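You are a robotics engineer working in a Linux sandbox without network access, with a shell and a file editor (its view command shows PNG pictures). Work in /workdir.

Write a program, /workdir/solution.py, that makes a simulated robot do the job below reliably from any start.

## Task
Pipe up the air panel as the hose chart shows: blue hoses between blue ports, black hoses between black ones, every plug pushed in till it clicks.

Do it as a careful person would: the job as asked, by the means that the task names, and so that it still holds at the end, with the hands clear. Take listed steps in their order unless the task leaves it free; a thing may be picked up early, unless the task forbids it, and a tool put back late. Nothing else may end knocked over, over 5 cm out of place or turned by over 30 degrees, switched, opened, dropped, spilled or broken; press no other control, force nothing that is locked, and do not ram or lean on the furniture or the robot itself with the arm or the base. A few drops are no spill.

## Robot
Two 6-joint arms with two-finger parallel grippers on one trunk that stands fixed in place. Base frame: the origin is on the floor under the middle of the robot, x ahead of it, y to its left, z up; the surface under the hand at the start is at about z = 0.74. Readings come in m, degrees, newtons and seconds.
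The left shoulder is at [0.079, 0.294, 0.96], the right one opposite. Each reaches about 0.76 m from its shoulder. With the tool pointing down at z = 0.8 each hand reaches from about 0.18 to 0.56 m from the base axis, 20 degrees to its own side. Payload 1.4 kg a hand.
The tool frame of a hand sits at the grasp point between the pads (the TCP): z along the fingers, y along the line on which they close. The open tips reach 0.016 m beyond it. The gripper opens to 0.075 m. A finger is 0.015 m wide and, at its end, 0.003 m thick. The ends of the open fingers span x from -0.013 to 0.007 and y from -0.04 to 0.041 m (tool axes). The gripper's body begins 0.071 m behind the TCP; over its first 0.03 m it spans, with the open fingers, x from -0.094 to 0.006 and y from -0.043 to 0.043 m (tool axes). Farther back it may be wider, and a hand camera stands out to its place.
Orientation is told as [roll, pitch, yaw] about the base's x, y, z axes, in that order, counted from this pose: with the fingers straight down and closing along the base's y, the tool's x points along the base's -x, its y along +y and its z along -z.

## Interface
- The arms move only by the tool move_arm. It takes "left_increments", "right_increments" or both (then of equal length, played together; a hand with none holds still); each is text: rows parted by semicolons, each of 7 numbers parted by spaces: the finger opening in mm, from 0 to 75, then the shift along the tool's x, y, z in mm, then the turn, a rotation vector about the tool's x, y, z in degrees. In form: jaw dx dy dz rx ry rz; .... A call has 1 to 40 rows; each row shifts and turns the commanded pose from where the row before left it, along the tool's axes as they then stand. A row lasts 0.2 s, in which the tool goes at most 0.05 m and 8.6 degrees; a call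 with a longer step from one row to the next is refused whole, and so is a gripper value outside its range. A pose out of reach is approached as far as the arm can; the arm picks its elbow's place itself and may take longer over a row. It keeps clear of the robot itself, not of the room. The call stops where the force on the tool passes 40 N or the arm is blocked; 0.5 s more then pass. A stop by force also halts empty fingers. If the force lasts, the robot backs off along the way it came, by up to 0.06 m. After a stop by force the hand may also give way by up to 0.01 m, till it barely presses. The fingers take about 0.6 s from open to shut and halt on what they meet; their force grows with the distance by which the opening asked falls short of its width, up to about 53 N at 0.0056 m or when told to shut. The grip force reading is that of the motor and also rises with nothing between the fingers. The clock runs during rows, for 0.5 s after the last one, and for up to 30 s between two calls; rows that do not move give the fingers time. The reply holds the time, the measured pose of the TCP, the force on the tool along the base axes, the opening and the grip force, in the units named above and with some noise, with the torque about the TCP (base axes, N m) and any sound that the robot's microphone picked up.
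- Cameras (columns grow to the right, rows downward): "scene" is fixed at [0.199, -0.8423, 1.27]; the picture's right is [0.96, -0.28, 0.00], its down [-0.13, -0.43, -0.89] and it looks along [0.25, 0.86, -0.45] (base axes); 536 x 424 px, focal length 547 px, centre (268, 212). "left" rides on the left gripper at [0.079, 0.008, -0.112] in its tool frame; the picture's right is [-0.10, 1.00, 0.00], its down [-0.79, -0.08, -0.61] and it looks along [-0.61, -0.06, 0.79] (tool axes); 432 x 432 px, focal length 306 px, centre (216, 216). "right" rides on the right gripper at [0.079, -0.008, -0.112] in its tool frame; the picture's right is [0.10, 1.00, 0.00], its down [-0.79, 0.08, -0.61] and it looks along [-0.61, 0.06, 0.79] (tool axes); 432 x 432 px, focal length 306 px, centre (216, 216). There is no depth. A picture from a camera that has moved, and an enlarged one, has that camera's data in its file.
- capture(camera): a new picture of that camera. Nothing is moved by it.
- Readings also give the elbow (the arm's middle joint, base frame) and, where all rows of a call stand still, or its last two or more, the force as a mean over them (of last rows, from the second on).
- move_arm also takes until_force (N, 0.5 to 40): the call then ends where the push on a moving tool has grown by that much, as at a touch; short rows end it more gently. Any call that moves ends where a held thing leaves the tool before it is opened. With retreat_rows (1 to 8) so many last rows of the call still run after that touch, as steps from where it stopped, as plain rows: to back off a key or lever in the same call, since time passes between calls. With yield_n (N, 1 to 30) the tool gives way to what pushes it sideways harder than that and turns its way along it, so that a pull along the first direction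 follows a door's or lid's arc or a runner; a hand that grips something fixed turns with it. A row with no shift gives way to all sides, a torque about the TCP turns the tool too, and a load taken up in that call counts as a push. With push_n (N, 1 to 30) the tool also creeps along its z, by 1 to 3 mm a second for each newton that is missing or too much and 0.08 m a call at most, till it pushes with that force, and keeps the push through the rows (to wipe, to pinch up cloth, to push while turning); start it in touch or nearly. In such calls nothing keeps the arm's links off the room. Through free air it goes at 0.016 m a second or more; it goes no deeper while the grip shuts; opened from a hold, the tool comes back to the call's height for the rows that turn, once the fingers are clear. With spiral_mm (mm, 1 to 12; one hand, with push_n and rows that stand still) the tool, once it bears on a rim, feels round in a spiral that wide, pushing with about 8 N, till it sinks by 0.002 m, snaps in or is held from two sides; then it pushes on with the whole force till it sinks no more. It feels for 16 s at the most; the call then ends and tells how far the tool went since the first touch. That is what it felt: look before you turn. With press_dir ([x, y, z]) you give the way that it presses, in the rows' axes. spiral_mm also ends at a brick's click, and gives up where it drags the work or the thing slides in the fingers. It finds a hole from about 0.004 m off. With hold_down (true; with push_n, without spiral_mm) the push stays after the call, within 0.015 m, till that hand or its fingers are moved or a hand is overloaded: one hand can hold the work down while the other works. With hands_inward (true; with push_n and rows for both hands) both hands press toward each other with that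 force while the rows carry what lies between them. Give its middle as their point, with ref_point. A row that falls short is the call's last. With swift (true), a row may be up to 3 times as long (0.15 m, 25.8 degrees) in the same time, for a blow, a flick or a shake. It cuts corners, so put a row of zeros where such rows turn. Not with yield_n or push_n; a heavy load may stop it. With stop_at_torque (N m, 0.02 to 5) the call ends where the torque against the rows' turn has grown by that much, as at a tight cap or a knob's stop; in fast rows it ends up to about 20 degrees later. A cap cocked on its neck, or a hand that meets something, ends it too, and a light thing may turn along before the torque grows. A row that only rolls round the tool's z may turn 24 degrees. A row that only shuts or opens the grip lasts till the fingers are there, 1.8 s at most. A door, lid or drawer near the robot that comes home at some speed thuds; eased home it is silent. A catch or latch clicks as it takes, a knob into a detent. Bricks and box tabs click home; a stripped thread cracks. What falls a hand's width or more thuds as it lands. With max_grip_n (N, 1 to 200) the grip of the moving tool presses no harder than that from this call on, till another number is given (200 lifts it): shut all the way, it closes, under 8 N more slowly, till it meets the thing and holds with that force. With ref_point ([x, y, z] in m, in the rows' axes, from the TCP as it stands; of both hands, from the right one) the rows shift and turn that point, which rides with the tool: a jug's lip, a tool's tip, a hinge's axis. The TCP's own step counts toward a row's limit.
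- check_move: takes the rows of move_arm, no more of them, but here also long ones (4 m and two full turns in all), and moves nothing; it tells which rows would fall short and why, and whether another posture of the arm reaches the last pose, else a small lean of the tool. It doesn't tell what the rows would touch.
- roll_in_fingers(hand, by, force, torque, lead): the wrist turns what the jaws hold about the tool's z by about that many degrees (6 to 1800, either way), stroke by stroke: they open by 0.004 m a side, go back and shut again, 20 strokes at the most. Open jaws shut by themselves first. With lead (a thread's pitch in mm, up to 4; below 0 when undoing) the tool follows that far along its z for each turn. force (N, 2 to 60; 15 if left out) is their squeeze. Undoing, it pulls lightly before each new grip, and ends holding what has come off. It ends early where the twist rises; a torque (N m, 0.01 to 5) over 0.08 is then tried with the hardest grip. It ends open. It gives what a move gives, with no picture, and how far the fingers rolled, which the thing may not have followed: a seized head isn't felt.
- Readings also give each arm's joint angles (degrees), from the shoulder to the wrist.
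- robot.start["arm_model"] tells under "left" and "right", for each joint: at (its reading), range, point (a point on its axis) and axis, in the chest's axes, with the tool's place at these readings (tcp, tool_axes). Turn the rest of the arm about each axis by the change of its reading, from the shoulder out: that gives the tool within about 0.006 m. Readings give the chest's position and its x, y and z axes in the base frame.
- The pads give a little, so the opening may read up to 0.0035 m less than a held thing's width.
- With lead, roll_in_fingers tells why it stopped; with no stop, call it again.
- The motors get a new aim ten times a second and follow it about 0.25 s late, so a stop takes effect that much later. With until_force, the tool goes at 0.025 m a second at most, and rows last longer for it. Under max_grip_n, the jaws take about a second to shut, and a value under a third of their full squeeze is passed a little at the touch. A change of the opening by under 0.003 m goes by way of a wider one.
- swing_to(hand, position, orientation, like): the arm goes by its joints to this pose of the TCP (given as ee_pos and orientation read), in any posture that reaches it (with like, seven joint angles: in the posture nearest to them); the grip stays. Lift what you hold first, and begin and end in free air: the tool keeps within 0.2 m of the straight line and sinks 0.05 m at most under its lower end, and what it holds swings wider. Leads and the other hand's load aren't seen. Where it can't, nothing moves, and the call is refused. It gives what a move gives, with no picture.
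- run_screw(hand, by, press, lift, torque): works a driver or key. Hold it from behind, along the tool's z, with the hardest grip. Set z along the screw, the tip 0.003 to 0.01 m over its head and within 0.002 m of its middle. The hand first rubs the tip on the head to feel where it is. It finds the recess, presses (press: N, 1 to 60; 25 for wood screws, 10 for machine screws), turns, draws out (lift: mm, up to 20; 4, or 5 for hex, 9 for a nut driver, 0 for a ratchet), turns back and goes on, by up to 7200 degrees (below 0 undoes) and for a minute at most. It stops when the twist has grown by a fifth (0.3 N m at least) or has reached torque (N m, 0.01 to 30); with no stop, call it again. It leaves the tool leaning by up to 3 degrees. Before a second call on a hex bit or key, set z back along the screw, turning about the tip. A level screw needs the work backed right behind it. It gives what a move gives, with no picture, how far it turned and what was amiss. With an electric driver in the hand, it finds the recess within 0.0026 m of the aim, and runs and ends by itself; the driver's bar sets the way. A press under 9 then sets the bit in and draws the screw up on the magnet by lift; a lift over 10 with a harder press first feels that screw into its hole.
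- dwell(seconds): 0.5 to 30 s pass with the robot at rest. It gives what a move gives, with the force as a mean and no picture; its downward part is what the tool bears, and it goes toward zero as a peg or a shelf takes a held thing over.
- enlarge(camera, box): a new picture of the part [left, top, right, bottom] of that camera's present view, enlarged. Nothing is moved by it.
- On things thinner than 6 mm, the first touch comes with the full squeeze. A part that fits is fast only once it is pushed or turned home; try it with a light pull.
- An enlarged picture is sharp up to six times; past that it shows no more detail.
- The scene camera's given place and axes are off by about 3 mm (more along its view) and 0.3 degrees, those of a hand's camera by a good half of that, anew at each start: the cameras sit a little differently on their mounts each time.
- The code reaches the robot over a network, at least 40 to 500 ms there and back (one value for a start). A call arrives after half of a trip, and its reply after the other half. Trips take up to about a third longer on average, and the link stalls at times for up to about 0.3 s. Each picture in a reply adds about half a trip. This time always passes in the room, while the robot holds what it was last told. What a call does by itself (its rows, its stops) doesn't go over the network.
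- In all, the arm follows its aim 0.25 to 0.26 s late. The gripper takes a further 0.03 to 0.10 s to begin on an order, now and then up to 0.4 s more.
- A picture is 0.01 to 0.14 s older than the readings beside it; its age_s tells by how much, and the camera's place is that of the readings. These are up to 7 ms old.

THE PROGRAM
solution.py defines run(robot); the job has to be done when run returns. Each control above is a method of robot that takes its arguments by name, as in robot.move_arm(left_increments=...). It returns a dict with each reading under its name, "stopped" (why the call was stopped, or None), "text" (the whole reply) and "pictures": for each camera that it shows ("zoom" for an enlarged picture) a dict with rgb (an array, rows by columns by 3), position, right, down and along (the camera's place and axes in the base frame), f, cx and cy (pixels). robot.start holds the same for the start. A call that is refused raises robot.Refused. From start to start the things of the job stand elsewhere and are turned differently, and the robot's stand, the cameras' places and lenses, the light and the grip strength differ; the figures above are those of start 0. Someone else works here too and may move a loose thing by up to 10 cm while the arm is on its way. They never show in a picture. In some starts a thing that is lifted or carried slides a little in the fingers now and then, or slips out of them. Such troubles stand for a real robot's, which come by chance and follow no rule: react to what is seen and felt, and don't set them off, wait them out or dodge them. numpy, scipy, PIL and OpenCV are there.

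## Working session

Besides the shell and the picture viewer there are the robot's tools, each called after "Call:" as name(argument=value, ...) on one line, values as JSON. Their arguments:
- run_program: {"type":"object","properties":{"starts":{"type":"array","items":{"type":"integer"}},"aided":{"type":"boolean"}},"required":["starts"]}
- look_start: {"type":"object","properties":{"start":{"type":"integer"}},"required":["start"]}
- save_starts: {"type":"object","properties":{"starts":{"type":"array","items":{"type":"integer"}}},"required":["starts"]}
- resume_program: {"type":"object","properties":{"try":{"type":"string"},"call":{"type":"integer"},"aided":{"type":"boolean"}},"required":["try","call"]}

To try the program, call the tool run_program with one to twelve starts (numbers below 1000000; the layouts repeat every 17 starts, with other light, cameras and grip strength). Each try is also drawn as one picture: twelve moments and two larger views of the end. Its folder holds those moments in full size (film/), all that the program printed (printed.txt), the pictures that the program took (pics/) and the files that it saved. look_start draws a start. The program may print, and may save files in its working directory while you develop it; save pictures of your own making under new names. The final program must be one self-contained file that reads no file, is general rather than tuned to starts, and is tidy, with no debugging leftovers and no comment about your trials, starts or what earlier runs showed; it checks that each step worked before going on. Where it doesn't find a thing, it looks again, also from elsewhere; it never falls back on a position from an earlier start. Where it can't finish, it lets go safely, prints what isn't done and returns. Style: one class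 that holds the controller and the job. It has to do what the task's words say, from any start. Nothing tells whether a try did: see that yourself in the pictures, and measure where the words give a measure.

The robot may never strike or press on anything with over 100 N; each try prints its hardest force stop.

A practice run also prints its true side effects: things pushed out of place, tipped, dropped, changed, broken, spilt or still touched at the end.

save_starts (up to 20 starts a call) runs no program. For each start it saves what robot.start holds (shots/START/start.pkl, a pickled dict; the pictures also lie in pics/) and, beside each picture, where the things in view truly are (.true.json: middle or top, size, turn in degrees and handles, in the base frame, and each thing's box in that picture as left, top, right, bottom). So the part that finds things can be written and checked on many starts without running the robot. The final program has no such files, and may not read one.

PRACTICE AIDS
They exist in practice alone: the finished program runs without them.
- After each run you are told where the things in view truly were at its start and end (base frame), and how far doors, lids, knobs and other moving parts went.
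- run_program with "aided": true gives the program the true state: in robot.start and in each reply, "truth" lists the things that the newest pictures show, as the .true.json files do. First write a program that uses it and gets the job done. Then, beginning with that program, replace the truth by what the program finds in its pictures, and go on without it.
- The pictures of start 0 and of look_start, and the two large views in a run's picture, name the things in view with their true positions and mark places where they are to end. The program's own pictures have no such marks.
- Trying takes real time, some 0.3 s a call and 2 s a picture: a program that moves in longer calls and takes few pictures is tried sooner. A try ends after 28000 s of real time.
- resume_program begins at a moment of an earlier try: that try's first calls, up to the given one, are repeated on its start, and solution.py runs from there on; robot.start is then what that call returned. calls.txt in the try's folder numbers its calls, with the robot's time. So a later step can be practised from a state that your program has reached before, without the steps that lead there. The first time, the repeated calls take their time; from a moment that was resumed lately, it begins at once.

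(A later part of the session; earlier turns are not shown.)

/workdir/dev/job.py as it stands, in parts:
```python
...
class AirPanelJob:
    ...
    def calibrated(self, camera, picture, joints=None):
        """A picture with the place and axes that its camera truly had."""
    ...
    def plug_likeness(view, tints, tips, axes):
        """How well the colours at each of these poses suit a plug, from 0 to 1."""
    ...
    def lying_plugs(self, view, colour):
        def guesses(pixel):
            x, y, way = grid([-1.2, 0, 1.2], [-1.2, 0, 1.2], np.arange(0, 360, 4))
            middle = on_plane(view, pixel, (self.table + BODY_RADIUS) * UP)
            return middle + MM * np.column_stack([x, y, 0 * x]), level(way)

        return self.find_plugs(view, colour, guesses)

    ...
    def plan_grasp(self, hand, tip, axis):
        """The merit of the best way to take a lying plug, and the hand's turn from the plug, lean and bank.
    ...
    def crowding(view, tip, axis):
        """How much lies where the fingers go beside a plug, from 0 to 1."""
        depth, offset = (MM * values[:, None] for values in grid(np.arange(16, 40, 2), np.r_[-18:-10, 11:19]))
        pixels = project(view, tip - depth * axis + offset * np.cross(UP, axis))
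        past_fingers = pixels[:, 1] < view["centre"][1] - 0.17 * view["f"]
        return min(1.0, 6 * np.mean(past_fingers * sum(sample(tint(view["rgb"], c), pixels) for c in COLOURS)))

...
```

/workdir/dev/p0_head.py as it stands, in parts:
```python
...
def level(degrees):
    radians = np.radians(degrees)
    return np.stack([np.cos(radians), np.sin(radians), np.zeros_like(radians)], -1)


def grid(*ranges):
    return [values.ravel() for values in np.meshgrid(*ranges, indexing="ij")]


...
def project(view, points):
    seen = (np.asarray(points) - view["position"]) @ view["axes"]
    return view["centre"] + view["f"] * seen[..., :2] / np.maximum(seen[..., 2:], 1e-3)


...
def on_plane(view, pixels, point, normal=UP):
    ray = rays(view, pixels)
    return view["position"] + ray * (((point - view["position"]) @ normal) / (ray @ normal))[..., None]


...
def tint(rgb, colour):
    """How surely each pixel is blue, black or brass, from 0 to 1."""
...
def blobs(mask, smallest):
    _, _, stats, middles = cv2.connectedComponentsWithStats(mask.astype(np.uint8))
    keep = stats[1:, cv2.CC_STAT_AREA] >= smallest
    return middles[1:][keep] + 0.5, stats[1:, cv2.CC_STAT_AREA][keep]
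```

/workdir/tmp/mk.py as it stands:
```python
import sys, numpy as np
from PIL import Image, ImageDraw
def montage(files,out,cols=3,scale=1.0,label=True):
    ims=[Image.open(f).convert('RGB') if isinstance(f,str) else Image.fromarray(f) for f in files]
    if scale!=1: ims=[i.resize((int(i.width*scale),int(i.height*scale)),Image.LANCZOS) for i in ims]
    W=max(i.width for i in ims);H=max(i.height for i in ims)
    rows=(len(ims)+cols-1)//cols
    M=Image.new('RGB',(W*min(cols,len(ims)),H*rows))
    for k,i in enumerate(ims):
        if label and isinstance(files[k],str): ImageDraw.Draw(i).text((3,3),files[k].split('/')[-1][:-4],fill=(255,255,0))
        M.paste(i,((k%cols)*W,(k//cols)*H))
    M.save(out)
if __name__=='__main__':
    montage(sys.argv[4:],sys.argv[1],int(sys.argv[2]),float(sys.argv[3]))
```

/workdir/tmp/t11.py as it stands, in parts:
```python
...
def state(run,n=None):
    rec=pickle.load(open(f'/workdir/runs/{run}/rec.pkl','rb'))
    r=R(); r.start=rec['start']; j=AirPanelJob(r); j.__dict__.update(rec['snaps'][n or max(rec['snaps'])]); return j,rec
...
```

```bash
cd /workdir; cat dev/p5_pick.py dev/p6_hang.py
```

```text
    # ---------------------------------------------------------------- taking a plug from the table

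    def plan_grasp(self, hand, tip, axis):
        """The merit of the best way to take a lying plug, and the hand's turn from the plug, lean and bank.

        The merit is over 1.7 where the plug can be seated from that grasp.
        """
        for flips, leans in (([180], [PICK_LEAN, 31]), ([180, 0], [40, 20, 0, -20, -35, -48])):
            flip, skew, lean, bank = grid(flips, np.arange(-24, 25, 8), leans, np.arange(-24, 25, 8))
            ways = np.array([flip + skew, lean, bank])
            places, tools = self.grasp_pose(tip, axis, ways)
            rating = np.minimum(*(self.rate(hand, places + height * UP, tools, 0.012, tips=False)[1]
                                  for height in (0, HOVER)))
            merit = 1 + 0.6 * rating - (bank / 36) ** 2 - (skew / 48) ** 2
            merit += 1.4 + (lean - PICK_LEAN) / 50 if len(flips) == 1 else -abs(lean - 10) / 200
            k = np.argmax(merit * (rating > 0))
            if rating[k] > 0:
                return merit[k], ways[:, k]
        return 0, None

    @staticmethod
    def grasp_pose(tip, axis, way):
        tools = tool_axes(heading(axis) + way[0], way[1], way[2])
        return tip - GRIP_AT * axis - tools @ PAD, tools

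    @staticmethod
    def crowding(view, tip, axis):
        """How much lies where the fingers go beside a plug, from 0 to 1."""
        depth, offset = (MM * values[:, None] for values in grid(np.arange(16, 40, 2), np.r_[-18:-10, 11:19]))
        pixels = project(view, tip - depth * axis + offset * np.cross(UP, axis))
        past_fingers = pixels[:, 1] < view["centre"][1] - 0.17 * view["f"]
        return min(1.0, 6 * np.mean(past_fingers * sum(sample(tint(view["rgb"], c), pixels) for c in COLOURS)))

    def survey(self, colour):
        """Look over the table for a loose plug of this colour; gives the hand, its way, the tip and the axis."""
        side, best, self.lying = 1 if colour == "blue" else -1, (0,), []
        for along, across in ((0.0, 0.22), (0.17, 0.22), (-0.1, 0.26), (0.1, 0.36), (0.26, 0.18), (-0.08, 0.05),
                              (-0.08, -0.1), (0.0, -0.22), (0.17, -0.22), (0.1, -0.36)):
            hand = HANDS[side * across < 0]
            if np.abs(self.aim[OTHER[hand]] - self.rest_joints(OTHER[hand])).max() > 0.2:
                self.park(OTHER[hand])
            self.jaws[hand] = 75
            spot = np.r_[self.panel[:2] + [along, side * across], self.table]
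            view = self.look_at(hand, spot, 0.28, 90 * SIDE[hand], 20)
            for tip, axis in self.lying_plugs(view, colour) if view else ():
                self.lying.append(tip)
                merit, way = self.plan_grasp(hand, tip, axis)
                merit *= 1 - 0.6 * self.crowding(view, tip, axis)
                merit *= 0.5 ** sum(np.linalg.norm(tip - missed) < 0.015 for missed in self.misses)
                best = max(best, (merit, hand, way, tip, axis), key=lambda entry: entry[0])
            if best[0] > (2 if along == 0 and across > 0 else 0):
                return best[1:]
        raise Setback(f"no loose {colour} plug is to be seen within reach")

    def pick(self, colour):
        hand, way, tip, axis = self.survey(colour)
        self.misses.append(tip)
        self.lying = [other for other in self.lying if np.linalg.norm(other - tip) > 0.06]
        self.jaws[hand] = 28 + abs((way[0] + 90) % 180 - 90) / 4
        place, tool = self.grasp_pose(tip, axis, way)
        self.travel({hand: self.solve(hand, place + HOVER * UP, tool)[0]})
        for height in (0.016, 0.004):
            view = self.close_up(hand, tip - 0.02 * axis, 0.042)
            seen = [plug for plug in self.lying_plugs(view, colour)
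                    if np.linalg.norm(plug[0] - tip) < 0.018 and angle(plug[1], axis) < 20]
            if not seen:
                self.glide(hand, 0.06 * UP)
                raise Setback("the plug isn't where it was")
            tip, axis, _ = self.fit_plug(view, *seen[0], np.eye(3), [0.002, 0.002, 0.002, 0.01, 0.01, 0.05])
            place, tool = self.grasp_pose(tip, axis, way)
            self.reach(hand, place + height * UP, tool, 0.0015)
        self.glide(hand, (place[2] - self.pose(hand)[0][2] - 0.002) * UP, step=0.005)
        self.grip(hand, tip, axis)
        self.glide(hand, HOVER * UP, step=0.01)
        self.check_grip(hand)
        self.misses.pop()
        self.measure_held(hand, colour)

    def grip(self, hand, tip, axis):
        place, tool = self.pose(hand)
        self.set_jaws(hand, 0, rest=4)
        self.held[hand] = (tip - place) @ tool * [1, 0, 1], unit(axis @ tool * [1, 0, 1])

    def check_grip(self, *hands):
        for hand in hands:
            width = self.state[hand + "_width"]
            if not 0.009 < width < 0.0145:
                self.held[hand] = None
                raise Setback(f"the {hand} hand holds no plug (opening {width / MM:.1f} mm)")

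    def held_plug(self, hand):
        place, tool = self.pose(hand)
        return place + tool @ self.held[hand][0], tool @ self.held[hand][1]

    def measure_held(self, hand, colour, view=None):
        """See how the plug sits in the fingers; tells whether it was made out."""
        tip, axis = self.held_plug(hand)
        view = view or self.close_up(hand, tip - 0.015 * axis, 0.032)
        found = self.plug_near(view, colour, tip, axis, 0.012, 10, held=True)
        if found:
            place, tool = self.pose(hand)
            self.held[hand] = (found[0] - place) @ tool, found[1] @ tool
        return bool(found)

    def sits_well(self, hand):
        """Whether the hand can stand the plug upright on a port and stay clear of the panel."""
        tip, axis = self.held[hand]
        return 44 < angle(axis, UP) < 66 and axis[0] > 0 and 0.02 < (tip - PAD) @ axis < 0.036

    def lay_down(self, hand):
        """Draw a plug that sits badly to a free place on the table where it can be taken well, and let it go."""
        along, across, way = grid(np.arange(-0.08, 0.11, 0.03), np.arange(0.17, 0.26, 0.02), np.arange(-130, -69, 10))
        tips = np.column_stack([self.panel[0] + along, self.panel[1] + SIDE[hand] * across, self.table + 0 * along])
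        tips, axes = tips + BODY_RADIUS * UP, level(SIDE[hand] * way)
        tip, axis = self.held[hand]
        tools = tool_axes(heading(axes) + 180 * (axis[0] > 0), np.sign(axis[0]) * (90 - angle(axis, UP)))
        places = tips - tools @ tip
        behind, merit = self.rate(hand, places + 0.03 * UP - 0.1 * axes, tools, 0.015)
        for poses in ((places, tools), self.grasp_pose(tips, axes, (180, PICK_LEAN, 0))):
            merit = np.minimum(merit, self.rate(hand, *poses, 0.025, tips=False)[1])
        for other in self.lying:
            merit = np.minimum(merit, np.linalg.norm((tips - other)[:, :2] * [1, 0.4], axis=1) / 0.08)
        for port in self.half_fitted():
            merit = np.minimum(merit, (HOSE_SPAN + 0.08 - np.linalg.norm(places - self.ports()[port], axis=1)) / 0.2)
        k = np.argmax(merit - abs(way + 100) / 150 - abs(along) - 2 * abs(across - 0.21))
        if merit[k] <= 0:
            raise Setback("there is no place to lay the plug down")
        if self.half_fitted():
            behind[k] = self.solve(hand, places[k] + 0.03 * UP, tools[k])[0]
        self.travel({hand: behind[k]}, 0.025)
        self.reach(hand, places[k] + 0.015 * UP, tools[k], 0.004)
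        self.glide(hand, (places[k][2] - self.pose(hand)[0][2]) * UP, 0.006)
        self.let_go(hand, HOVER * UP)

    # ---------------------------------------------------------------- taking the other plug in the air

    def hang_offset(self, hand, tools):
        """From the tool to the middle of the plug that hangs at the far end of the held hose."""
        tip, axis = self.held[hand]
        out = -tools @ axis
        half = np.radians(angle(out, -UP))[..., None] / 2
        bend = 2 * HOSE_BEND * (np.sin(half) * unit(out * [1, 1, 0]) + (1 - np.cos(half)) * UP)
        return tools @ (tip - PLUG_LENGTH * axis) + bend - (HOSE_LENGTH + PLUG_LENGTH - GRIP_AT) * UP

    def taking_joints(self, hand, points, back, axis=-UP, other_joints=None):
        """The best joints, and their rating, to wait this far from each point where a plug hangs."""
        yaws, tilt = SIDE[hand] * np.arange(-100, 1, 10), self.lined_up(np.eye(3), -UP, axis)
        tools, ahead = tilt @ tool_axes(yaws, TAKE_LEAN), level(yaws) @ tilt.T
        places = points[..., None, :] - tools @ PAD
        tools = np.broadcast_to(tools, places.shape + (3,))
        rating = self.rate(hand, places + 0.02 * ahead, tools, hoses=True, other_joints=other_joints)[1]
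        joints, waiting = self.rate(hand, places - back * ahead, tools, hoses=True, other_joints=other_joints)
        rating = np.minimum(rating, waiting) - abs(SIDE[hand] * yaws + 45) / 300
        best = np.argmax(rating, -1)[..., None]
        return np.take_along_axis(joints, best[..., None], -2)[..., 0, :], rating.max(-1)

    def plan_meeting(self, holder):
        """The holder's joints for dangling the free plug where the other hand can take it, and that place.

        The hose leaves the holder toward the other hand, so that it can't wind round the fingers later.
        """
        along, across = grid(np.arange(-0.08, 0.07, 0.02), np.arange(0.05, 0.24, 0.02))
        points = np.column_stack([self.panel[0] + along, self.panel[1] + SIDE[holder] * across,
                                  np.full(len(along), self.table + HANG_HEIGHT)])
        yaw, lean, roll = grid(np.arange(-45, 31, 15), np.arange(-95, -44, 10), np.arange(-120, 121, 15))
        tools = tool_axes(SIDE[holder] * yaw, lean) @ turn(np.outer(np.radians(roll), UP))
        axis = self.held[holder][1]
        tools = tools[(tools @ axis)[:, 1] * SIDE[holder] > 0.5 * abs(axis[0])]
        places = points[:, None] - self.hang_offset(holder, tools)
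        joints, margin = self.solve(holder, places, np.broadcast_to(tools, places.shape + (3,)))
        holding = np.minimum((margin - 3) / 12, 1) - abs(angle(tools @ axis, UP) - 80) / 100
        holding -= abs(heading(tools[..., 2])) / 300
        joints = joints[range(len(points)), holding.argmax(1)]
        taking = self.taking_joints(OTHER[holder], points, 0.08, other_joints=joints[:, None])[1]
        best = np.argmax(np.minimum(holding.max(1), taking) + 2 * across - 2 * abs(along + 0.04))
        return joints[best], points[best]

    def lift_hose(self, holder):
        """Raise the held plug till the other one hangs free; gives the place where it should hang."""
        joints, point = self.plan_meeting(holder)
        if abs(joints[5] - self.aim[holder][5]) > 1.5:
            place = np.r_[point[0], point[1] + 0.06 * SIDE[holder], self.table + 0.25]
            fingers_down = self.solve(holder, place, tool_axes(0, -12))[0]
            for roll in (self.aim[holder][5], joints[5]):
                self.travel({holder: np.r_[fingers_down[:5], roll]}, 0.03)
        self.travel({holder: joints}, 0.025)
        self.check_grip(holder)
        return point

    def find_hanging(self, hand, colour, point):
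        """Wait near where a plug should hang and look for it, also from farther back; gives its tip and axis."""
        for back, rise in ((0.08, 0), (0.12, 0.04), (0.12, -0.02)):
            self.travel({hand: self.taking_joints(hand, point + rise * UP, back)[0]})
            self.call("dwell", seconds=2)
            plug = self.plug_near(self.capture(hand), colour, point + (rise - GRIP_AT) * UP, -UP, 0.1, 40)
            if plug:
                return plug
        raise Setback("the hanging plug isn't to be seen")

    def take_hanging(self, holder, colour):
        hand, point = OTHER[holder], self.lift_hose(holder)
        self.jaws[hand] = 60
        tip, axis = self.find_hanging(hand, colour, point)
        if self.taking_joints(hand, tip - GRIP_AT * axis, 0.05, axis)[1] < 0.3:
            self.glide(holder, np.minimum(point - tip + GRIP_AT * axis, [1, 1, 0]), step=0.01)
            tip, axis = self.find_hanging(hand, colour, point)
        self.travel({hand: self.taking_joints(hand, tip - GRIP_AT * axis, 0.05, axis)[0]}, 0.02)
        slant, tool = np.radians(-TAKE_LEAN), self.aimed(hand)[1]
        for k in range(7):
            self.check_grip(holder)
            view = self.close_up(hand, tip - 0.02 * axis, 0.035 if k else 0.055)
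            plug = self.plug_near(view, colour, tip, axis, 0.03, 16)
            if plug is None:
                raise Setback("the hanging plug was lost from sight")
            tip, axis = plug
            ahead = unit(np.cross(axis, np.cross(tool[:, 2], axis)))
            grip = tip - GRIP_AT * axis + 0.001 * (ahead - axis)
            miss = grip - self.pose(hand)[0] - self.pose(hand)[1] @ PAD
            if k and np.all(np.abs([miss @ ahead, miss @ tool[:, 1], miss @ axis]) < [0.003, 0.007, 0.0025]):
                self.grip(hand, tip, axis)
                self.check_grip(hand, holder)
                self.measure_held(hand, colour)
                return
            if k > 1 and miss @ ahead > 0.005:
                slant, grip = slant + 0.05, grip - 0.005 * ahead
            wanted = self.lined_up(tool, [np.sin(slant), 0, np.cos(slant)], axis)
            if self.rate(hand, grip - wanted @ PAD, wanted)[1] > 0:
                tool = wanted
            self.jaws[hand] = 40
            self.reach(hand, grip - tool @ PAD, tool, 0.002, 0.012)
        raise Setback("the hanging plug keeps dodging the fingers")

    @staticmethod
    def lined_up(tools, local, direction):
        """These tool axes, turned the shortest way till a direction in the tool frame lies as wanted."""
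        now = tools @ local
        return turn(unit(np.cross(now, direction)) * np.radians(angle(now, direction))[..., None]) @ tools

    def let_go(self, hand, away):
        self.set_jaws(hand, 28, rest=2)
        self.held[hand] = None
        self.glide(hand, away, 0.015)

    def hand_over(self, hand):
        """Let a plug that sits badly hang from the other hand, so that it can be taken anew."""
        joints, point = self.plan_meeting(OTHER[hand])
        below = self.taking_joints(hand, point + 0.06 * UP, 0.02, other_joints=joints)[0]
        self.travel({OTHER[hand]: joints, hand: below}, 0.025)
        self.let_go(hand, -0.05 * self.aimed(hand)[1][:, 2])
```

```bash
cd /workdir; cat dev/p7_seat.py dev/p8_main.py dev/wrap.py; ls dev
```

```text
    # ---------------------------------------------------------------- seating a plug

    def upright(self, hand, point, yaw):
        """The pose that stands the held plug upright with its tip at this point."""
        tip, axis = self.held[hand]
        tools = self.lined_up(tool_axes(yaw, PICK_LEAN - 90), axis, -UP)
        return point - tools @ tip, tools

    def plan_seating(self, hand, port):
        """Yaws for seating a plug in this port, with the joints to wait over it and their merits."""
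        yaws, top = SIDE[hand] * np.arange(-110, 31, 7), self.ports()[port]
        away = self.rest_joints(OTHER[hand])
        joints, merit = self.rate(hand, *self.upright(hand, top + 0.05 * UP, yaws), other_joints=away)
        merit = np.minimum(merit, (self.solve(hand, *self.upright(hand, top + ARCH_TOP * UP, yaws))[1] - 3) / 6)
        down = self.rate(hand, *self.upright(hand, top - TIP_LENGTH * UP, yaws), 0.02, other_joints=away, tips=False)[1]
        merit = np.minimum(merit, down)
        for other in self.ports()[list(self.seated)]:
            behind = np.clip((top - other) @ level(yaws).T, 0, 0.16)[:, None]
            merit = np.minimum(merit, np.linalg.norm(top - behind * level(yaws) - other, axis=1) / 0.03)
        return yaws, joints, merit - abs(SIDE[hand] * yaws + 50) / 200

    def bring_to_ports(self, targets):
        """Carry the held plugs over the fitted hoses and down to their ports; gives each hand's yaw."""
        plans = {hand: self.plan_seating(hand, port) for hand, port in targets.items()}
        if len(plans) == 2:
            (_, left, left_merit), (_, right, right_merit) = plans["left"], plans["right"]
            apart = self.clearance("left", np.broadcast_to(left[:, None], (len(left), *right.shape)), right)
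            merit = np.minimum(np.minimum.outer(left_merit, right_merit), apart / 0.02)
            merit = merit + 0.2 * np.add.outer(left_merit, right_merit)
            picks = dict(zip(HANDS, np.unravel_index(merit.argmax(), merit.shape)))
        else:
            picks = {hand: plan[2].argmax() for hand, plan in plans.items()}
        yaws = {hand: plans[hand][0][k] for hand, k in picks.items()}
        above = {hand: self.upright(hand, self.ports()[port] + ARCH_TOP * UP, yaws[hand]) for hand, port in targets.items()}
        self.travel({hand: self.solve(hand, *above[hand])[0] for hand in targets}, 0.025)
        self.play({hand: self.line(hand, (0.05 - ARCH_TOP) * UP) for hand in targets}, 0.02)
        self.check_grip(*targets)
        return yaws

    def line_up(self, hand, port, yaw, offset):
        """Guide the plug's tip by camera till it stands just over the port; gives the point aimed at."""
        colour, tops = COLOURS[port % 2], [self.ports()[port]]
        top = tops[0]
        self.measure_held(hand, colour)
        for look, height in enumerate((0.018, 0.007, 0.007, 0.007)):
            self.reach(hand, *self.upright(hand, top + offset + height * UP, yaw), step=0.012)
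            self.check_grip(hand)
            view = self.close_up(hand, top + (0.008 + height / 2) * UP, 0.026 + height / 2)
            seen = self.fit_port(view, top)
            if seen is not None:
                tops.append(seen)
                top = np.median(tops + [seen], axis=0)
            self.measure_held(hand, colour, view)
            if look and np.linalg.norm((self.held_plug(hand)[0] - top - offset)[:2]) < 0.0013:
                break
        return top + offset

    def press(self, hand, force, shift):
        """Add a force straight down through the plug's tip, by the joints' aims, while the hand shifts."""
        _, _, points, axes = self.true_chain(hand, self.joints(hand))
        strain = force * (np.cross(self.held_plug(hand)[0] - points, axes) @ UP) / STIFFNESS
        self.glide(hand, shift, 0.005, strain=strain)

    def push_home(self, hand, top):
        """Lower the plug into the port and press till it clicks; tells whether it is fast."""
        clicks = self.clicks
        self.glide(hand, top - 0.005 * UP - self.held_plug(hand)[0], step=0.004)
        slack, depth = self.aim[hand] - self.joints(hand), self.held_plug(hand)[0][2]
        for force in (6, 5, 4, 4, 4, 4):
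            if self.clicks > clicks:
                break
            tip = self.held_plug(hand)[0]
            self.press(hand, force, 0.7 * (top - tip) * [1, 1, 0] + (tip[2] - depth) * UP)
            depth = tip[2]
        self.play({hand: np.array([self.aim[hand], self.joints(hand) + slack])}, step=0.01)
        if self.clicks == clicks:
            self.glide(hand, 0.02 * UP, 0.005)
        return self.clicks > clicks

    def seat(self, hand, port, yaw):
        for ahead in (0, -0.0015, 0.002, -0.003):
            if self.push_home(hand, self.line_up(hand, port, yaw, ahead * level(yaw))):
                self.seated.add(port)
                self.let_go(hand, -0.1 * self.aimed(hand)[1][:, 2])
                self.park(hand)
                return
            if not self.sits_well(hand):
                break
        raise Setback(f"the plug doesn't click into {PORT_NAMES[port]}")


    # ---------------------------------------------------------------- the job

    def step(self, pair):
        """Do the next thing that this hose needs."""
        colour = COLOURS[pair[0] % 2]
        free = sorted((port for port in pair if port not in self.seated), key=lambda port: -PORTS[port, 1])
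        holders = [hand for hand in HANDS if self.held[hand]]
        self.check_grip(*holders)
        awkward = [hand for hand in holders if not self.sits_well(hand)]
        if not holders:
            self.pick(colour)
        elif awkward == holders[:1] == holders:
            self.lay_down(holders[0])
        elif len(holders) < len(free):
            self.take_hanging(holders[0], colour)
        elif awkward:
            self.hand_over(awkward[0])
        else:
            targets = dict(zip(holders, free))
            yaws = self.bring_to_ports(targets)
            for hand, port in targets.items():
                self.seat(hand, port, yaws[hand])

    def back_off(self):
        """Draw the empty hands out of the way after a setback."""
        for hand in HANDS:
            if not self.held[hand]:
                if self.jaws[hand] < 28:
                    self.set_jaws(hand, 28)
                place, tool = self.aimed(hand)
                if self.rate(hand, place - 0.04 * tool[:, 2], tool)[1] > 0:
                    self.glide(hand, -0.04 * tool[:, 2])
                self.park(hand)

    def fit_hose(self, pair):
        setbacks, shaken = 0, False
        while not self.seated.issuperset(pair):
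            try:
                if shaken:
                    shaken = False
                    self.back_off()
                self.step(pair)
            except Setback as setback:
                print(f"{PORT_NAMES[pair[1]]}: {setback}")
                setbacks, shaken = setbacks + 1, True
                if setbacks > 3:
                    raise

    def run(self):
        self.find_panel()
        self.calibrate()
        self.pairs = self.read_chart()
        for pair in sorted(self.pairs, key=lambda pair: (abs(PORTS[pair[1], 1]), PORTS[pair[1], 1], -pair[1])):
            self.fit_hose(pair)
        self.park(*HANDS)


def run(robot):
    AirPanelJob(robot).run()
"""Development wrapper: logs calls, records pictures and state, compares with the truth."""
import sys,os,pickle,traceback,copy
from job import *
np.set_printoptions(precision=4,suppress=True,linewidth=200,legacy='1.25')
def mm(v): return np.round(np.asarray(v)*1000,1)
class Dbg(AirPanelJob):
    def __init__(s,robot):
        super().__init__(robot); s.V=[]; s.n=0; s.snaps={}; s.truth=[]; s.depth=0
    def snapshot(s):
        return copy.deepcopy({k:getattr(s,k) for k in s.__dict__ if k not in('robot','V','snaps','state','sightings','arms','depth','find_panel','calibrate')})
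    def call(s,name,**k):
        r=super().call(name,**k); s.n+=1
        if r.get('truth'): s.truth=r['truth']
        if name in('capture','enlarge'):
            c=k['camera']; s.V.append((s.n,c,r['pictures']['zoom' if name=='enlarge' else c],None if c=='scene' else s.joints(c),r.get('truth')))
        lag=max([np.linalg.norm(s.reading(h)[0]-s.command[h][0]) for h in HANDS if h+'_increments' in k] or [0])
        if lag>.014 and not getattr(s,'pushing',0): s.say('LAG %.0f'%(lag*1000),[f.name for f in traceback.extract_stack()[-5:-2]])
        if r.get('stopped') or r.get('heard'): s.say('  !!',name,r.get('stopped'),r.get('heard'))
        with open('calls.log','a') as f:
            print(s.n,'%.1f'%s.state['t'],name,*['| %s %s lag %s F %s w %.1f'%(h[0],s.pose(h)[0].round(3),mm(s.reading(h)[0]-s.command[h][0]),s.state[h+'_ft_force'],s.state[h+'_width']*1000) for h in HANDS if h+'_increments' in k],r.get('heard') or '',file=f)
        return r
    def say(s,*a): print('#%d t%.0f'%(s.n,s.state['t']),*a)
    def vs(s,plug):
        if plug is None: return 'None'
        c=plug[0]-0.022*plug[1]; T=[t for t in s.truth if 'plug' in t['name']]
        if not T or min(np.linalg.norm(c-t['centre']) for t in T)>.025: return 'c %s ax %s'%(c.round(3),plug[1].round(2))
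        t=min(T,key=lambda t:np.linalg.norm(c-t['centre']))
        return 'c %s err %s tilt %.0f/%s'%(c.round(3),mm(c-t['centre']),angle(plug[1],-UP),t['tilt'])
    def plug_near(s,view,colour,tip,axis,reach,tilt,held=False):
        r=super().plug_near(view,colour,tip,axis,reach,tilt,held)
        if not held: s.say('  hanging',s.vs(r),'moved',None if r is None else mm(r[0]-tip))
        return r
    def measure_held(s,hand,colour,view=None):
        r=super().measure_held(hand,colour,view); t,a=s.held[hand]
        s.say('  held',hand,r,'tip',mm(t),'ang %.1f side %.1f'%(np.degrees(np.arctan2(a[2],a[0])),np.degrees(a[1])),'out %.1f'%((t-PAD)@a*1000),'off %.1f'%(np.cross(t-PAD,a)[1]*1000),s.vs(s.held_plug(hand))); return r
    def fit_port(s,view,p):
        r=super().fit_port(view,p); s.say('  port',None if r is None else (r.round(4),mm(r-p))); return r
    def push_home(s,hand,top):
        g=s.held_plug(hand)[0]-top; n=s.n; T=s.true_plug(s.held_plug(hand)); s.pushing=1; r=super().push_home(hand,top); s.pushing=0; o=''
        if r and s.truth:
            s.capture(hand); U=s.true_plug(s.held_plug(hand)); yaw=heading(s.pose(hand)[1][:,2]); o='true miss (ahead,left) %s tilt %s'%(mm((T['centre']-g-np.array(U['centre']))@turn(np.radians(yaw)*UP))[:2],T['tilt'])
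        s.say(' pushed',hand,r,'calls',s.n-n,'gap',mm(g),o); return r
    def true_plug(s,plug):
        c=plug[0]-0.022*plug[1]; T=[t for t in s.truth if 'plug' in t['name']]
        return min(T,key=lambda t:np.linalg.norm(c-t['centre'])) if T else None
    def survey(s,*a):
        r=super().survey(*a); s.say(' survey',r[0],r[1],s.vs(r[2:]),'head %.0f'%heading(r[3])); return r
    def grip(s,hand,tip,axis):
        super().grip(hand,tip,axis); s.say(' grip',hand,s.vs((tip,axis)),'w',s.state[hand+'_width'])
    def lay_down(s,h):
        super().lay_down(h); s.say(' laid',s.pose(h)[0].round(3))
    def plan_meeting(s,h):
        r=super().plan_meeting(h); p,R=s.true_chain(h,r[0])[:2]; s.say(' meeting',r[1].round(3),'holder',p.round(3),'yaw %.0f'%heading(R[:,2]),'bend %.0f'%angle(R@s.held[h][1],UP)); return r
    def bring_to_ports(s,t):
        r=super().bring_to_ports(t); s.say(' at ports',t,r); return r
    def step(s,pair):
        for k in s.seated:
            for t in s.truth:
                if 'plug' in t['name'] and np.linalg.norm((t['centre']-s.ports()[k])[:2])<.015 and (t['centre'][2]>.8085 or t['tilt']>5): s.say('LOOSE',k,t['centre'],t['tilt'])
        s.snaps[s.n]=s.snapshot(); s.say('STEP',pair,'held',[h for h in HANDS if s.held[h]],'seated',sorted(s.seated)); return super().step(pair)
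    def read_chart(s):
        if getattr(s,'pairs_',None): return s.pairs_
        s.pairs_=super().read_chart(); s.say('chart',s.pairs_,'panel',s.panel,[len(x[3]) for x in s.sightings]); return s.pairs_
def go(robot,resume=None,cls=Dbg):
    sys.stdout=open('log.txt','w',buffering=1)
    if resume:
        run,n=resume; rec=pickle.load(open(f'/workdir/runs/{run}/rec.pkl','rb')); now=dict(robot.start)
        class Rb:
            start=rec['start']
            def __getattr__(s,k): return getattr(robot,k)
        j=cls(Rb()); j.__dict__.update(rec['snaps'][n]); j.state.update(now); j.find_panel=j.calibrate=lambda:None
    else: j=cls(robot)
    try: j.run()
    except Exception: traceback.print_exc(file=sys.stdout)
    finally:
        j.say('END seated',sorted(j.seated))
        pickle.dump(dict(start=j.robot.start,last=j.snapshot() if not resume else None,V=j.V,snaps=j.snaps,errors=j.errors,guess=j.panel_guess),open('rec.pkl','wb'))
__pycache__
base.py
build.py
cal.py
job.py
p0_head.py
p0_init.py
p1_kin.py
p2_move.py
p3_vis.py
p4_chart.py
p5_pick.py
p6_hang.py
p7_seat.py
p8_main.py
vis.py
wrap.py
```

```bash
cd /workdir; tail -60 runs/019_start5/log.txt | cut -c1-200; ls runs/019_start5; cat tmp/v.py
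```

```text
#240 t478 STEP (2, 10) held ['left'] seated [0, 1, 3, 8, 9, 11]
#240 t478  meeting [0.364 0.205 0.901] holder [0.386 0.253 1.263] yaw -0 bend 82
#246 t504   hanging c [0.383 0.203 0.909] err [4.8 2.5 4. ] tilt 1/2 moved [19.1 -1.8 11.5]
#249 t518   hanging c [0.375 0.21  0.907] err [ 0.2 -2.2  3.5] tilt 2/2 moved [-7.9  7.2 -1.5]
#253 t523   hanging c [0.38  0.206 0.91 ] err [ 0.9 -3.3  5.9] tilt 2/2 moved [ 5.1 -4.2  2.4]
#255 t524   hanging c [0.382 0.204 0.909] err [ 2.9 -4.6  5.4] tilt 2/2 moved [ 2.1 -1.3 -0.5]
#256 t527  grip right c [0.382 0.204 0.909] err [ 3.9 -5.6  5.4] tilt 2/2 w 0.0115
#257 t527   held right True tip [24.6  0.1 25.1] ang 30.2 side 0.3 out 27.9 off -1.1 c [0.381 0.205 0.909] err [ 2.8 -4.9  5.5] tilt 2/2
#257 t527 STEP (2, 10) held ['left', 'right'] seated [0, 1, 3, 8, 9, 11]
#259 t539  at ports {'left': 2, 'right': 10} {'left': -5, 'right': 47}
#260 t539   held left True tip [15.7 -1.6 32. ] ang 38.8 side 0.1 out 24.7 off 5.7 c [ 0.445 -0.01   0.871] err [-6.  -4.5  0.3] tilt 0/1
#263 t542   port (array([ 0.4434, -0.0064,  0.7977]), array([-0.6,  1.5,  0.7]))
#263 t542   held left True tip [16.6 -1.2 31.2] ang 38.6 side 0.4 out 24.9 off 4.7 c [ 0.444 -0.007  0.836] err [-6.4 -3.3  1.1] tilt 0/1
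#265 t544   port (array([ 0.4437, -0.0056,  0.7967]), array([ 0.2,  0.9, -1. ]))
#265 t544   held left True tip [16.2 -1.3 32.2] ang 38.8 side -0.1 out 25.2 off 5.6 c [ 0.444 -0.006  0.827] err [-5.9 -3.2  0.6] tilt 1/1
#269 t552   !! move_arm None snap
#271 t554  pushed left True calls 6 gap [ 0.5 -0.4  7.8] true miss (ahead,left) [-0.6  0.3] tilt 1
#275 t564   held right True tip [25.   0.1 24.4] ang 29.5 side -0.0 out 27.9 off -1.5 c [ 0.521 -0.131  0.869] err [-6.2 -7.  -1.3] tilt 1/0
#277 t566   port (array([ 0.5236, -0.1336,  0.7952]), array([ 0.3, -3.1, -1.8]))
#277 t566   held right True tip [24.6  0.6 25.1] ang 29.8 side 0.2 out 27.8 off -0.9 c [ 0.523 -0.131  0.837] err [-5.7 -7.6 -1.3] tilt 1/1
#280 t569   port (array([ 0.5238, -0.1336,  0.7959]), array([0.2, 0. , 0.8]))
#280 t569   held right True tip [24.8  0.2 24. ] ang 30.8 side -0.0 out 27.4 off -2.4 c [ 0.523 -0.135  0.825] err [-6.4 -9.  -0.3] tilt 1/1
#283 t572   port (array([ 0.5225, -0.1311,  0.7952]), array([-1.2,  2.5, -0.8]))
#283 t572   held right True tip [24.9  0.3 24.3] ang 30.8 side -0.2 out 27.7 off -2.2 c [ 0.524 -0.134  0.824] err [-8.1 -5.8 -0.7] tilt 0/1
#285 t574   port (array([ 0.5223, -0.1305,  0.7952]), array([-0.9,  0.6, -0. ]))
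#285 t574   held right True tip [25.2  0.5 24.3] ang 30.8 side -0.2 out 27.9 off -2.3 c [ 0.523 -0.131  0.824] err [-7.7 -6.2 -1. ] tilt 0/1
#289 t582   !! move_arm None snap
#291 t584  pushed right True calls 6 gap [ 0.3 -0.4  6.9] true miss (ahead,left) [0.1 0.5] tilt 1
#294 t593 STEP (5, 7) held [] seated [0, 1, 2, 3, 8, 9, 10, 11]
#306 t615  survey right [16  0 16] c [ 0.409 -0.08   0.748] ax [-0.1  -0.99  0.  ] head -96
STOPPER black: the plug isn't where it was
#312 t630 STEP (5, 7) held [] seated [0, 1, 2, 3, 8, 9, 10, 11]
#324 t652  survey right [204   0  -8] c [0.411 0.07  0.748] ax [-0.1  -0.99  0.  ] head -96
STOPPER black: the plug isn't where it was
#331 t674 STEP (5, 7) held [] seated [0, 1, 2, 3, 8, 9, 10, 11]
#343 t696  survey right [16  0 16] c [ 0.41  -0.08   0.748] ax [-0.1  -0.99  0.  ] head -96
STOPPER black: the plug isn't where it was
#349 t710 STEP (5, 7) held [] seated [0, 1, 2, 3, 8, 9, 10, 11]
#361 t732  survey right [16  0 16] c [ 0.409 -0.08   0.748] ax [-0.1  -0.99  0.  ] head -96
STOPPER black: the plug isn't where it was
Traceback (most recent call last):
  File "/workdir/dev/wrap.py", line 73, in go
    try: j.run()
         ~~~~~^^
  File "/workdir/dev/job.py", line 1243, in run
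    self.fit_hose(pair)
    ~~~~~~~~~~~~~^^^^^^
  File "/workdir/dev/job.py", line 1231, in fit_hose
    self.step(pair)
    ~~~~~~~~~^^^^^^
  File "/workdir/dev/wrap.py", line 60, in step
    s.snaps[s.n]=s.snapshot(); s.say('STEP',pair,'held',[h for h in HANDS if s.held[h]],'seated',sorted(s.seated)); return super().step(pair)
                                                                                                                           ~~~~~~~~~~~~^^^^^^
  File "/workdir/dev/job.py", line 1200, in step
    self.pick(colour)
    ~~~~~~~~~^^^^^^^^
  File "/workdir/dev/job.py", line 916, in pick
    raise Setback("the plug isn't where it was")
job.Setback: the plug isn't where it was
#364 t739 END seated [0, 1, 2, 3, 8, 9, 10, 11]
calls.log
calls.txt
film
film.png
log.txt
pics
printed.txt
rec.pkl
solution.py
import sys,pickle; sys.path.insert(0,'/workdir/tmp')
from mk import montage
import numpy as np, cv2
rec=pickle.load(open(f'/workdir/runs/{sys.argv[1]}/rec.pkl','rb')); a,b=int(sys.argv[2]),int(sys.argv[3]); st=int(sys.argv[4]) if len(sys.argv)>4 else 1
ims=[]
for n,c,p,q,t in [v for v in rec['V'] if a<=v[0]<=b][::st][:12]:
    im=np.ascontiguousarray(p['rgb'][::-1,::-1] if c!='scene' else p['rgb']).copy(); im=cv2.resize(im,(324,324),interpolation=cv2.INTER_AREA); cv2.putText(im,f'{n} {c}',(4,16),0,.55,(255,255,0),2); ims.append(im)
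montage(ims,'/workdir/tmp/a.png',4)
```

```bash
cd /workdir; python3 tmp/v.py 019_start5 294 312; cat tmp/t10.py tmp/t11.py | head -60
```

```text
from t1 import *
import glob
PAN=pickle.load(open('/workdir/tmp/panels.pkl','rb'))
def plugs(s):
    T={}
    for f in glob.glob(f'/workdir/shots/{s}/pics/*.true.json'):
        for t in json.load(open(f))['things']:
            if 'plug' in t['name']: T[tuple(t['centre'])]=t
    return sorted(T.values(),key=lambda t:(t['name'],t['centre'][0]))
if __name__=='__main__':
  for s in range(17):
    j=mk(s); j.panel_guess=np.array([PAN[s][0],PAN[s][1],.7955,0])
    for h in HANDS: j.aim[h]=j.rest_joints(h); j.jaws[h]=28
    out=[]
    for t in plugs(s):
        c=np.array(t['centre']); ax=level(t['yaw']+90.); side=1 if 'blue' in t['name'] else -1
        if ax[1]*side>0: ax=-ax
        m,w=j.plan_grasp(HANDS[side<0],c+.022*ax,ax)
        out.append('%s%d,%d:%s'%('b' if side>0 else 'k',(c[0]-j.panel[0])*100,abs(c[1]-j.panel[1])*100,'ok' if m>2.3 else '%.1f/%d/%d'%(m,w[1],w[2])+('F' if w[0]==0 else '')))
    print(s,j.panel[:2].round(2),' '.join(out))
from t10 import *
def state(run,n=None):
    rec=pickle.load(open(f'/workdir/runs/{run}/rec.pkl','rb'))
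    r=R(); r.start=rec['start']; j=AirPanelJob(r); j.__dict__.update(rec['snaps'][n or max(rec['snaps'])]); return j,rec
if __name__=='__main__':
  j,rec=state('018_start5'); print(j.chart[0],heading(j.chart[1][:,0]))
  print([(n,t['centre'][2],t['tilt']) for n,c,p,q,T in rec['V'] for t in T or [] if 'plug' in t['name'] and np.linalg.norm(np.array(t['centre'])-[.45,.065,.81])<.012][::3])
  j.jaws['left']=28; j.aim['right']=j.rest_joints('right')
  for c,hd in (([.662,.078,.7475],-76),([.7,.091,.7475],-74)):
    c=np.array(c)-[.005,.005,0]
    for sk in (0,15,30,45):
        ax=level(float(hd+sk)); ways=np.column_stack(grid([180,0],np.arange(-50,51,10),np.arange(-48,49,6)))
        pl,T=j.grasp_pose(c+.022*ax,ax,ways.T); q,m=j.solve('left',pl,T); cl=j.clearance('left',q,tips=False); ok=(m>3)&(cl>0)
        o=np.argsort(abs(ways[:,2])+1000*~ok)[:4]; print(c,sk,[(ways[k].tolist(),round(m[k]),round(cl[k]*1000)) for k in o if ok[k]])
```

View /workdir/tmp/a.png

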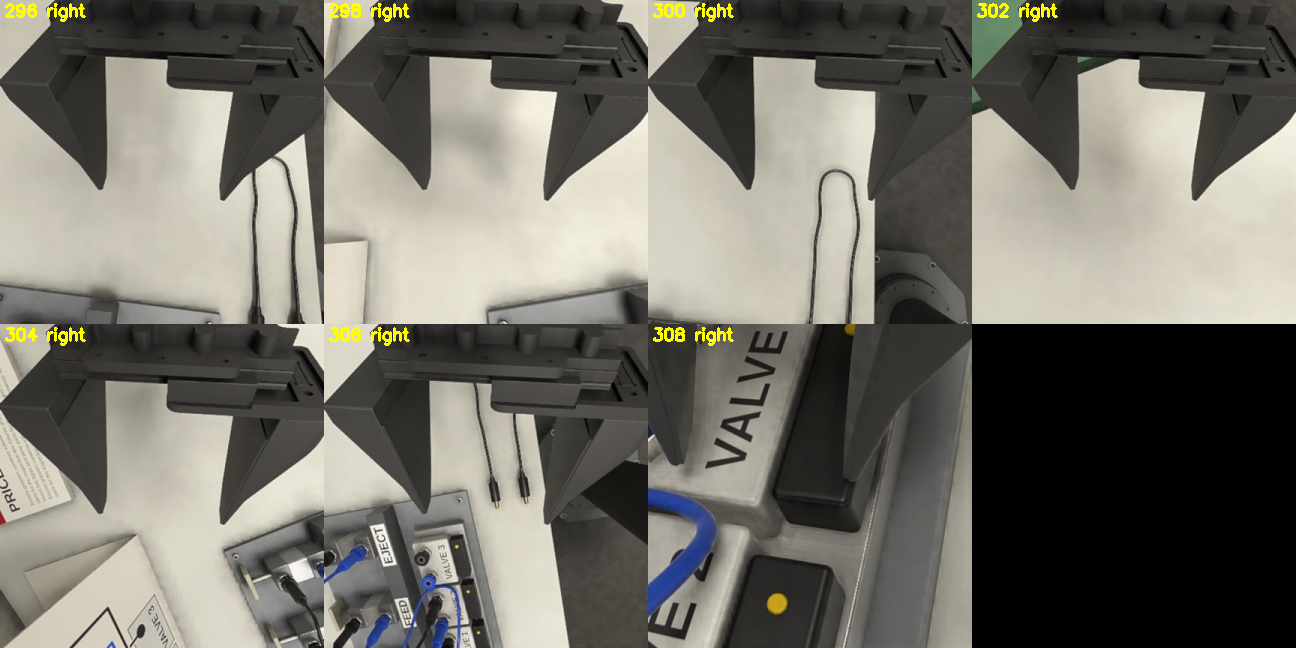

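```bash
cd /workdir/tmp; python3 t10.py; cat t1.py | head -30; cat t12.py
```

```text
0 [0.45 0.03] k-12,21:ok k-9,22:ok k1,25:ok k5,25:ok b-6,22:ok b-2,22:ok b2,24:ok b5,25:ok b14,25:2.0/31/-24 b17,23:1.4/-20/-8
1 [ 0.4  -0.06] k-14,19:ok k-10,17:ok k0,20:ok k4,21:ok b-12,18:ok b-9,18:ok b2,21:ok b5,22:ok b11,21:ok b15,19:ok
2 [ 0.45 -0.02] k-7,22:ok k-3,22:ok k0,24:ok k4,23:ok b-9,20:ok b-6,22:ok b1,22:ok b5,21:ok b12,22:ok b16,22:ok
3 [ 0.46 -0.09] k-6,28:ok k-2,28:ok k1,23:ok k5,23:ok k14,27:1.6/31/24 k17,25:1.4/20/-8 b-10,24:ok b2,21:ok b5,21:ok
4 [ 0.4  -0.12] k-7,20:ok k-3,21:ok k2,25:ok k5,24:ok b-13,13:ok b-9,13:ok b-1,24:ok b2,25:ok b11,22:ok b14,23:ok
5 [ 0.45 -0.02] k-13,14:ok k-9,14:ok k2,21:ok k6,22:ok b-12,17:ok b-8,18:ok b-1,21:ok b2,22:ok b21,9:0.6/-48/-8 b25,10:0.0/-48/24
6 [ 0.34 -0.03] k-11,26:ok k-4,23:ok k0,19:ok k4,20:ok b-5,25:ok b-2,23:ok b4,22:ok b7,23:ok b13,21:ok b17,20:ok
7 [ 0.39 -0.08] k-11,15:ok k-8,13:ok k2,18:ok k6,18:ok b-6,27:ok b-3,29:ok b-1,22:ok b2,24:ok b10,24:ok b14,24:ok
8 [ 0.45 -0.07] k-12,21:ok k-8,22:ok k-2,21:ok k1,22:ok b-10,24:ok b-6,26:ok b-2,24:ok b1,24:ok b10,21:ok b13,23:ok
9 [ 0.45 -0.12] k-7,21:ok k-3,21:ok k3,24:ok k7,24:ok b-14,15:ok b-10,14:ok b-2,20:ok b1,20:ok b8,23:ok b11,25:ok
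10 [0.41 0.04] k-12,22:ok k-8,21:ok k0,25:ok k4,26:ok b-14,20:ok b-10,21:ok b-2,21:ok b1,20:ok b20,17:ok b24,15:0.6/0/24
11 [ 0.39 -0.03] k-13,12:ok k-9,12:ok k2,23:ok k6,23:ok b-6,22:ok b-3,21:ok b1,24:ok b5,22:ok b12,22:ok b15,20:ok
12 [ 0.45 -0.06] k-13,13:ok k-9,12:ok k-8,20:ok k-4,19:ok b-7,24:ok b-4,22:ok b0,27:ok b5,24:ok b10,22:ok b14,23:ok
13 [ 0.4  -0.16] k-8,19:ok k-4,20:ok k0,21:ok k4,22:ok b-11,24:ok b-7,23:ok b0,22:ok b3,22:ok b9,23:ok b13,23:ok
14 [ 0.41 -0.13] k-14,21:ok k-10,20:ok k0,21:ok k4,20:ok b-9,27:ok b-5,25:ok b2,24:ok b6,24:ok b9,21:ok b13,21:ok
15 [0.44 0.04] k-9,21:ok k-6,22:ok k2,26:ok k6,25:ok b-10,21:ok b-7,19:ok b0,24:2.2/38/0 b3,25:ok b12,21:ok b16,20:ok
16 [ 0.35 -0.07] k-7,23:ok k-3,23:ok k0,23:ok k3,23:ok b-9,23:ok b-6,25:ok b1,23:ok b5,24:ok b13,21:ok b17,22:ok
import sys; sys.path.insert(0,'/workdir/dev')
import pickle, json, time
from job import *
from PIL import Image
np.set_printoptions(precision=4,suppress=True,linewidth=200)
class R: pass
def mk(s):
    r=R(); r.start=pickle.load(open(f'/workdir/shots/{s}/start.pkl','rb')); return AirPanelJob(r)
def load(f):
    p=json.load(open(f+'.json')); p={k:np.array(v) for k,v in p.items()}; p['rgb']=np.array(Image.open(f+'.png').convert('RGB')); return p
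def raw(p): return {"rgb":p['rgb'].astype(np.float32),'f':float(p['f']),'position':p['position'],'centre':np.array([p['cx'],p['cy']]),'axes':np.column_stack([p[n] for n in ('right','down','along')])}
if __name__=='__main__':
    j=mk(0); print(tool_axes(30,20)); 
    import base; print(base.tool(30,20))
    rng=np.random.RandomState(0)
    j.errors[10:]=rng.normal(0,.01,36)
    for h in HANDS:
        q=np.radians(rng.uniform([-60,-40,30,-80,10,-110],[100,80,160,80,170,110],(1000,6)))
        p,Rm,_,_=j.true_chain(h,q); q2,m=j.solve(h,p,Rm); e=np.degrees(np.abs(q2-q).max(1)); print(np.percentile(e,[50,80,90,99]), j.solve(h,p[0],Rm[0])[0]-q[0], np.percentile(np.linalg.norm(j.true_chain(h,q2)[0]-p,axis=1),[50,80,90,99]))
    for s in (0,11,7):
        j=mk(s); pan,am,rec=pickle.load(open(f'/workdir/runs/006_start{s}/rec.pkl','rb'))
        j.panel_guess,sc=j.search_panel(j.calibrated('scene',j.robot.start['pictures']['scene']),0.22,0.004); print(j.panel_guess,sc)
        out=[];E=[];t=time.time()
        for h,p,st in rec:
            j.state.update(st)
            if h!='scene': E.append(np.linalg.norm(j.chain(h,j.joints(h))[0]-j.reading(h)[0]))
            ok=j.sight_ports(j.calibrated(h,p)); out.append(len(j.sightings[-1][3]) if ok else 0)
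        print(out,j.panel,time.time()-t,max(E)); print(np.degrees(j.errors[10:16]),np.degrees(j.errors[28:34]))
        pickle.dump((j.panel_guess,j.errors),open(f'/workdir/tmp/err{s}.pkl','wb'))
from t11 import *
for s in range(17):
    j=mk(s); j.panel_guess=np.array([PAN[s][0],PAN[s][1],.7955,0]); j.chart=np.array([PAN[s][0]+.3,PAN[s][1],.74]),chart_axes(0.)
    for h in HANDS: j.aim[h]=j.rest_joints(h); j.jaws[h]=28
    out=[]; t0=time.time()
    for t in plugs(s):
        c=np.array(t['centre']); ax=level(t['yaw']+90.); side=1 if 'blue' in t['name'] else -1
        if ax[1]*side>0: ax=-ax
        m,w=j.plan_grasp(HANDS[side<0],c+.022*ax,ax)
        if m<2.8: out.append('%s%d,%d:%.1f%s'%('b' if side>0 else 'k',(c[0]-j.panel[0])*100,abs(c[1]-j.panel[1])*100,m,w))
    t1=time.time(); j.pairs=[(4,6),(0,8),(2,10),(5,7),(1,9),(3,11)]; j.seated={0,8,1,9,2,10,3,11,5,7}
    for h in HANDS:
        j.held[h]=(PAD+GRIP_AT*np.array([.79,0,.616]),np.array([.79,0,.616])); q,p=j.plan_meeting(h); j.held[h]=None
        out.append('| %s J %s r %.1f'%(((p-j.panel[:3])*100).round()[:2],np.degrees(q[3:]).round(),j.taking_joints(OTHER[h],p,.08,other_joints=q)[1]))
    print(s,j.panel[:2].round(2),'%.1f %.1f'%(t1-t0,time.time()-t1),' '.join(out))
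```

```bash
cd /workdir/tmp; cat > t20.py <<'E'
from t11 import *
j,rec=state('019_start5',294)
for n,c,p,q,T in rec['V']:
    if n==306:
        v=j.calibrated(c,p,q)
        j.jaws['right']=75
        for tip,ax in j.lying_plugs(v,'black'):
            print(tip.round(3),ax.round(2),j.plan_grasp('right',tip,ax),j.crowding(v,tip,ax))
print(j.panel)
E
python3 t20.py
```

```text
[ 0.408 -0.027  0.748] [-0.1  -0.99  0.  ] (np.float64(0.14775766719994926), array([156, -48, -24])) 1.0
[ 0.407 -0.102  0.748] [-0.1  -0.99  0.  ] (np.float64(0.8530006485114665), array([16,  0, 16])) 1.0
[0.408 0.047 0.748] [-0.17 -0.98  0.  ] (np.float64(0.8147935870184344), array([204,   0,  -8])) 1.0
[ 0.444  -0.025   0.797  -0.0068]
```

```bash
cd /workdir/tmp; cat > t20.py <<'E'
from t11 import *
j,rec=state('019_start5',294)
for n,c,p,q,T in rec['V']:
    if n==306:
        v=j.calibrated(c,p,q)
        for t in T:
            if 'plug' in t['name']: print(t['name'],t['centre'],project(v,np.array(t['centre'])).round())
        u=project(v,np.array([.328,-.15,.7475])).astype(int); print(u,np.linalg.norm(v['position']-[.328,-.15,.7475]))
        sl=np.s_[u[1]-40:u[1]+40,u[0]-50:u[0]+50]
        im=np.vstack([v['rgb'][sl],np.dstack([tint(v['rgb'],'brass')[sl]*255,tint(v['rgb'],'black')[sl]*255,0*v['rgb'][sl][...,0]])]).astype(np.uint8)
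        Image.fromarray(cv2.resize(im,None,fx=5,fy=5,interpolation=0)).save('a.png')
        def guesses(pixel):
            x, y, way = grid([-1.2, 0, 1.2], [-1.2, 0, 1.2], np.arange(0, 360, 4))
            middle = on_plane(v, pixel, (j.table + BODY_RADIUS) * UP)
            return middle + MM * np.column_stack([x, y, 0 * x]), level(way)
        tints=(tint(v['rgb'],'brass'),tint(v['rgb'],'black'))
        for px,a in zip(*blobs(tints[0]>.5,2)):
            P,A=guesses(px); print(px.round(),a,j.plug_likeness(v,tints,P+A*.0055,A).max().round(2))
E
python3 t20.py
```

```text
blue hose plug [0.53, -0.02, 0.807] [368.  16.]
blue hose plug [0.449, 0.065, 0.807] [268. -44.]
black hose plug [0.308, -0.158, 0.746] [174. 208.]
black hose plug [0.348, -0.159, 0.746] [213. 201.]
blue hose plug [0.45, -0.003, 0.807] [286.  11.]
blue hose plug [0.53, -0.125, 0.807] [404. 111.]
black hose plug [0.45, 0.031, 0.807] [277. -17.]
black hose plug [0.575, -0.02, 0.808] [411.   9.]
blue hose plug [0.662, 0.078, 0.746] [414. -19.]
blue hose plug [0.7, 0.091, 0.746] [437. -31.]
[191 196] 0.3117880743514719
[226.  20.] 32 0.5
[240.  75.] 34 0.52
[255. 135.] 40 0.51
[202. 188.] 2 0.22
[200. 189.] 2 0.24
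[162. 195.] 7 0.33
[204. 193.] 2 0.29
[164. 198.] 2 0.24
```

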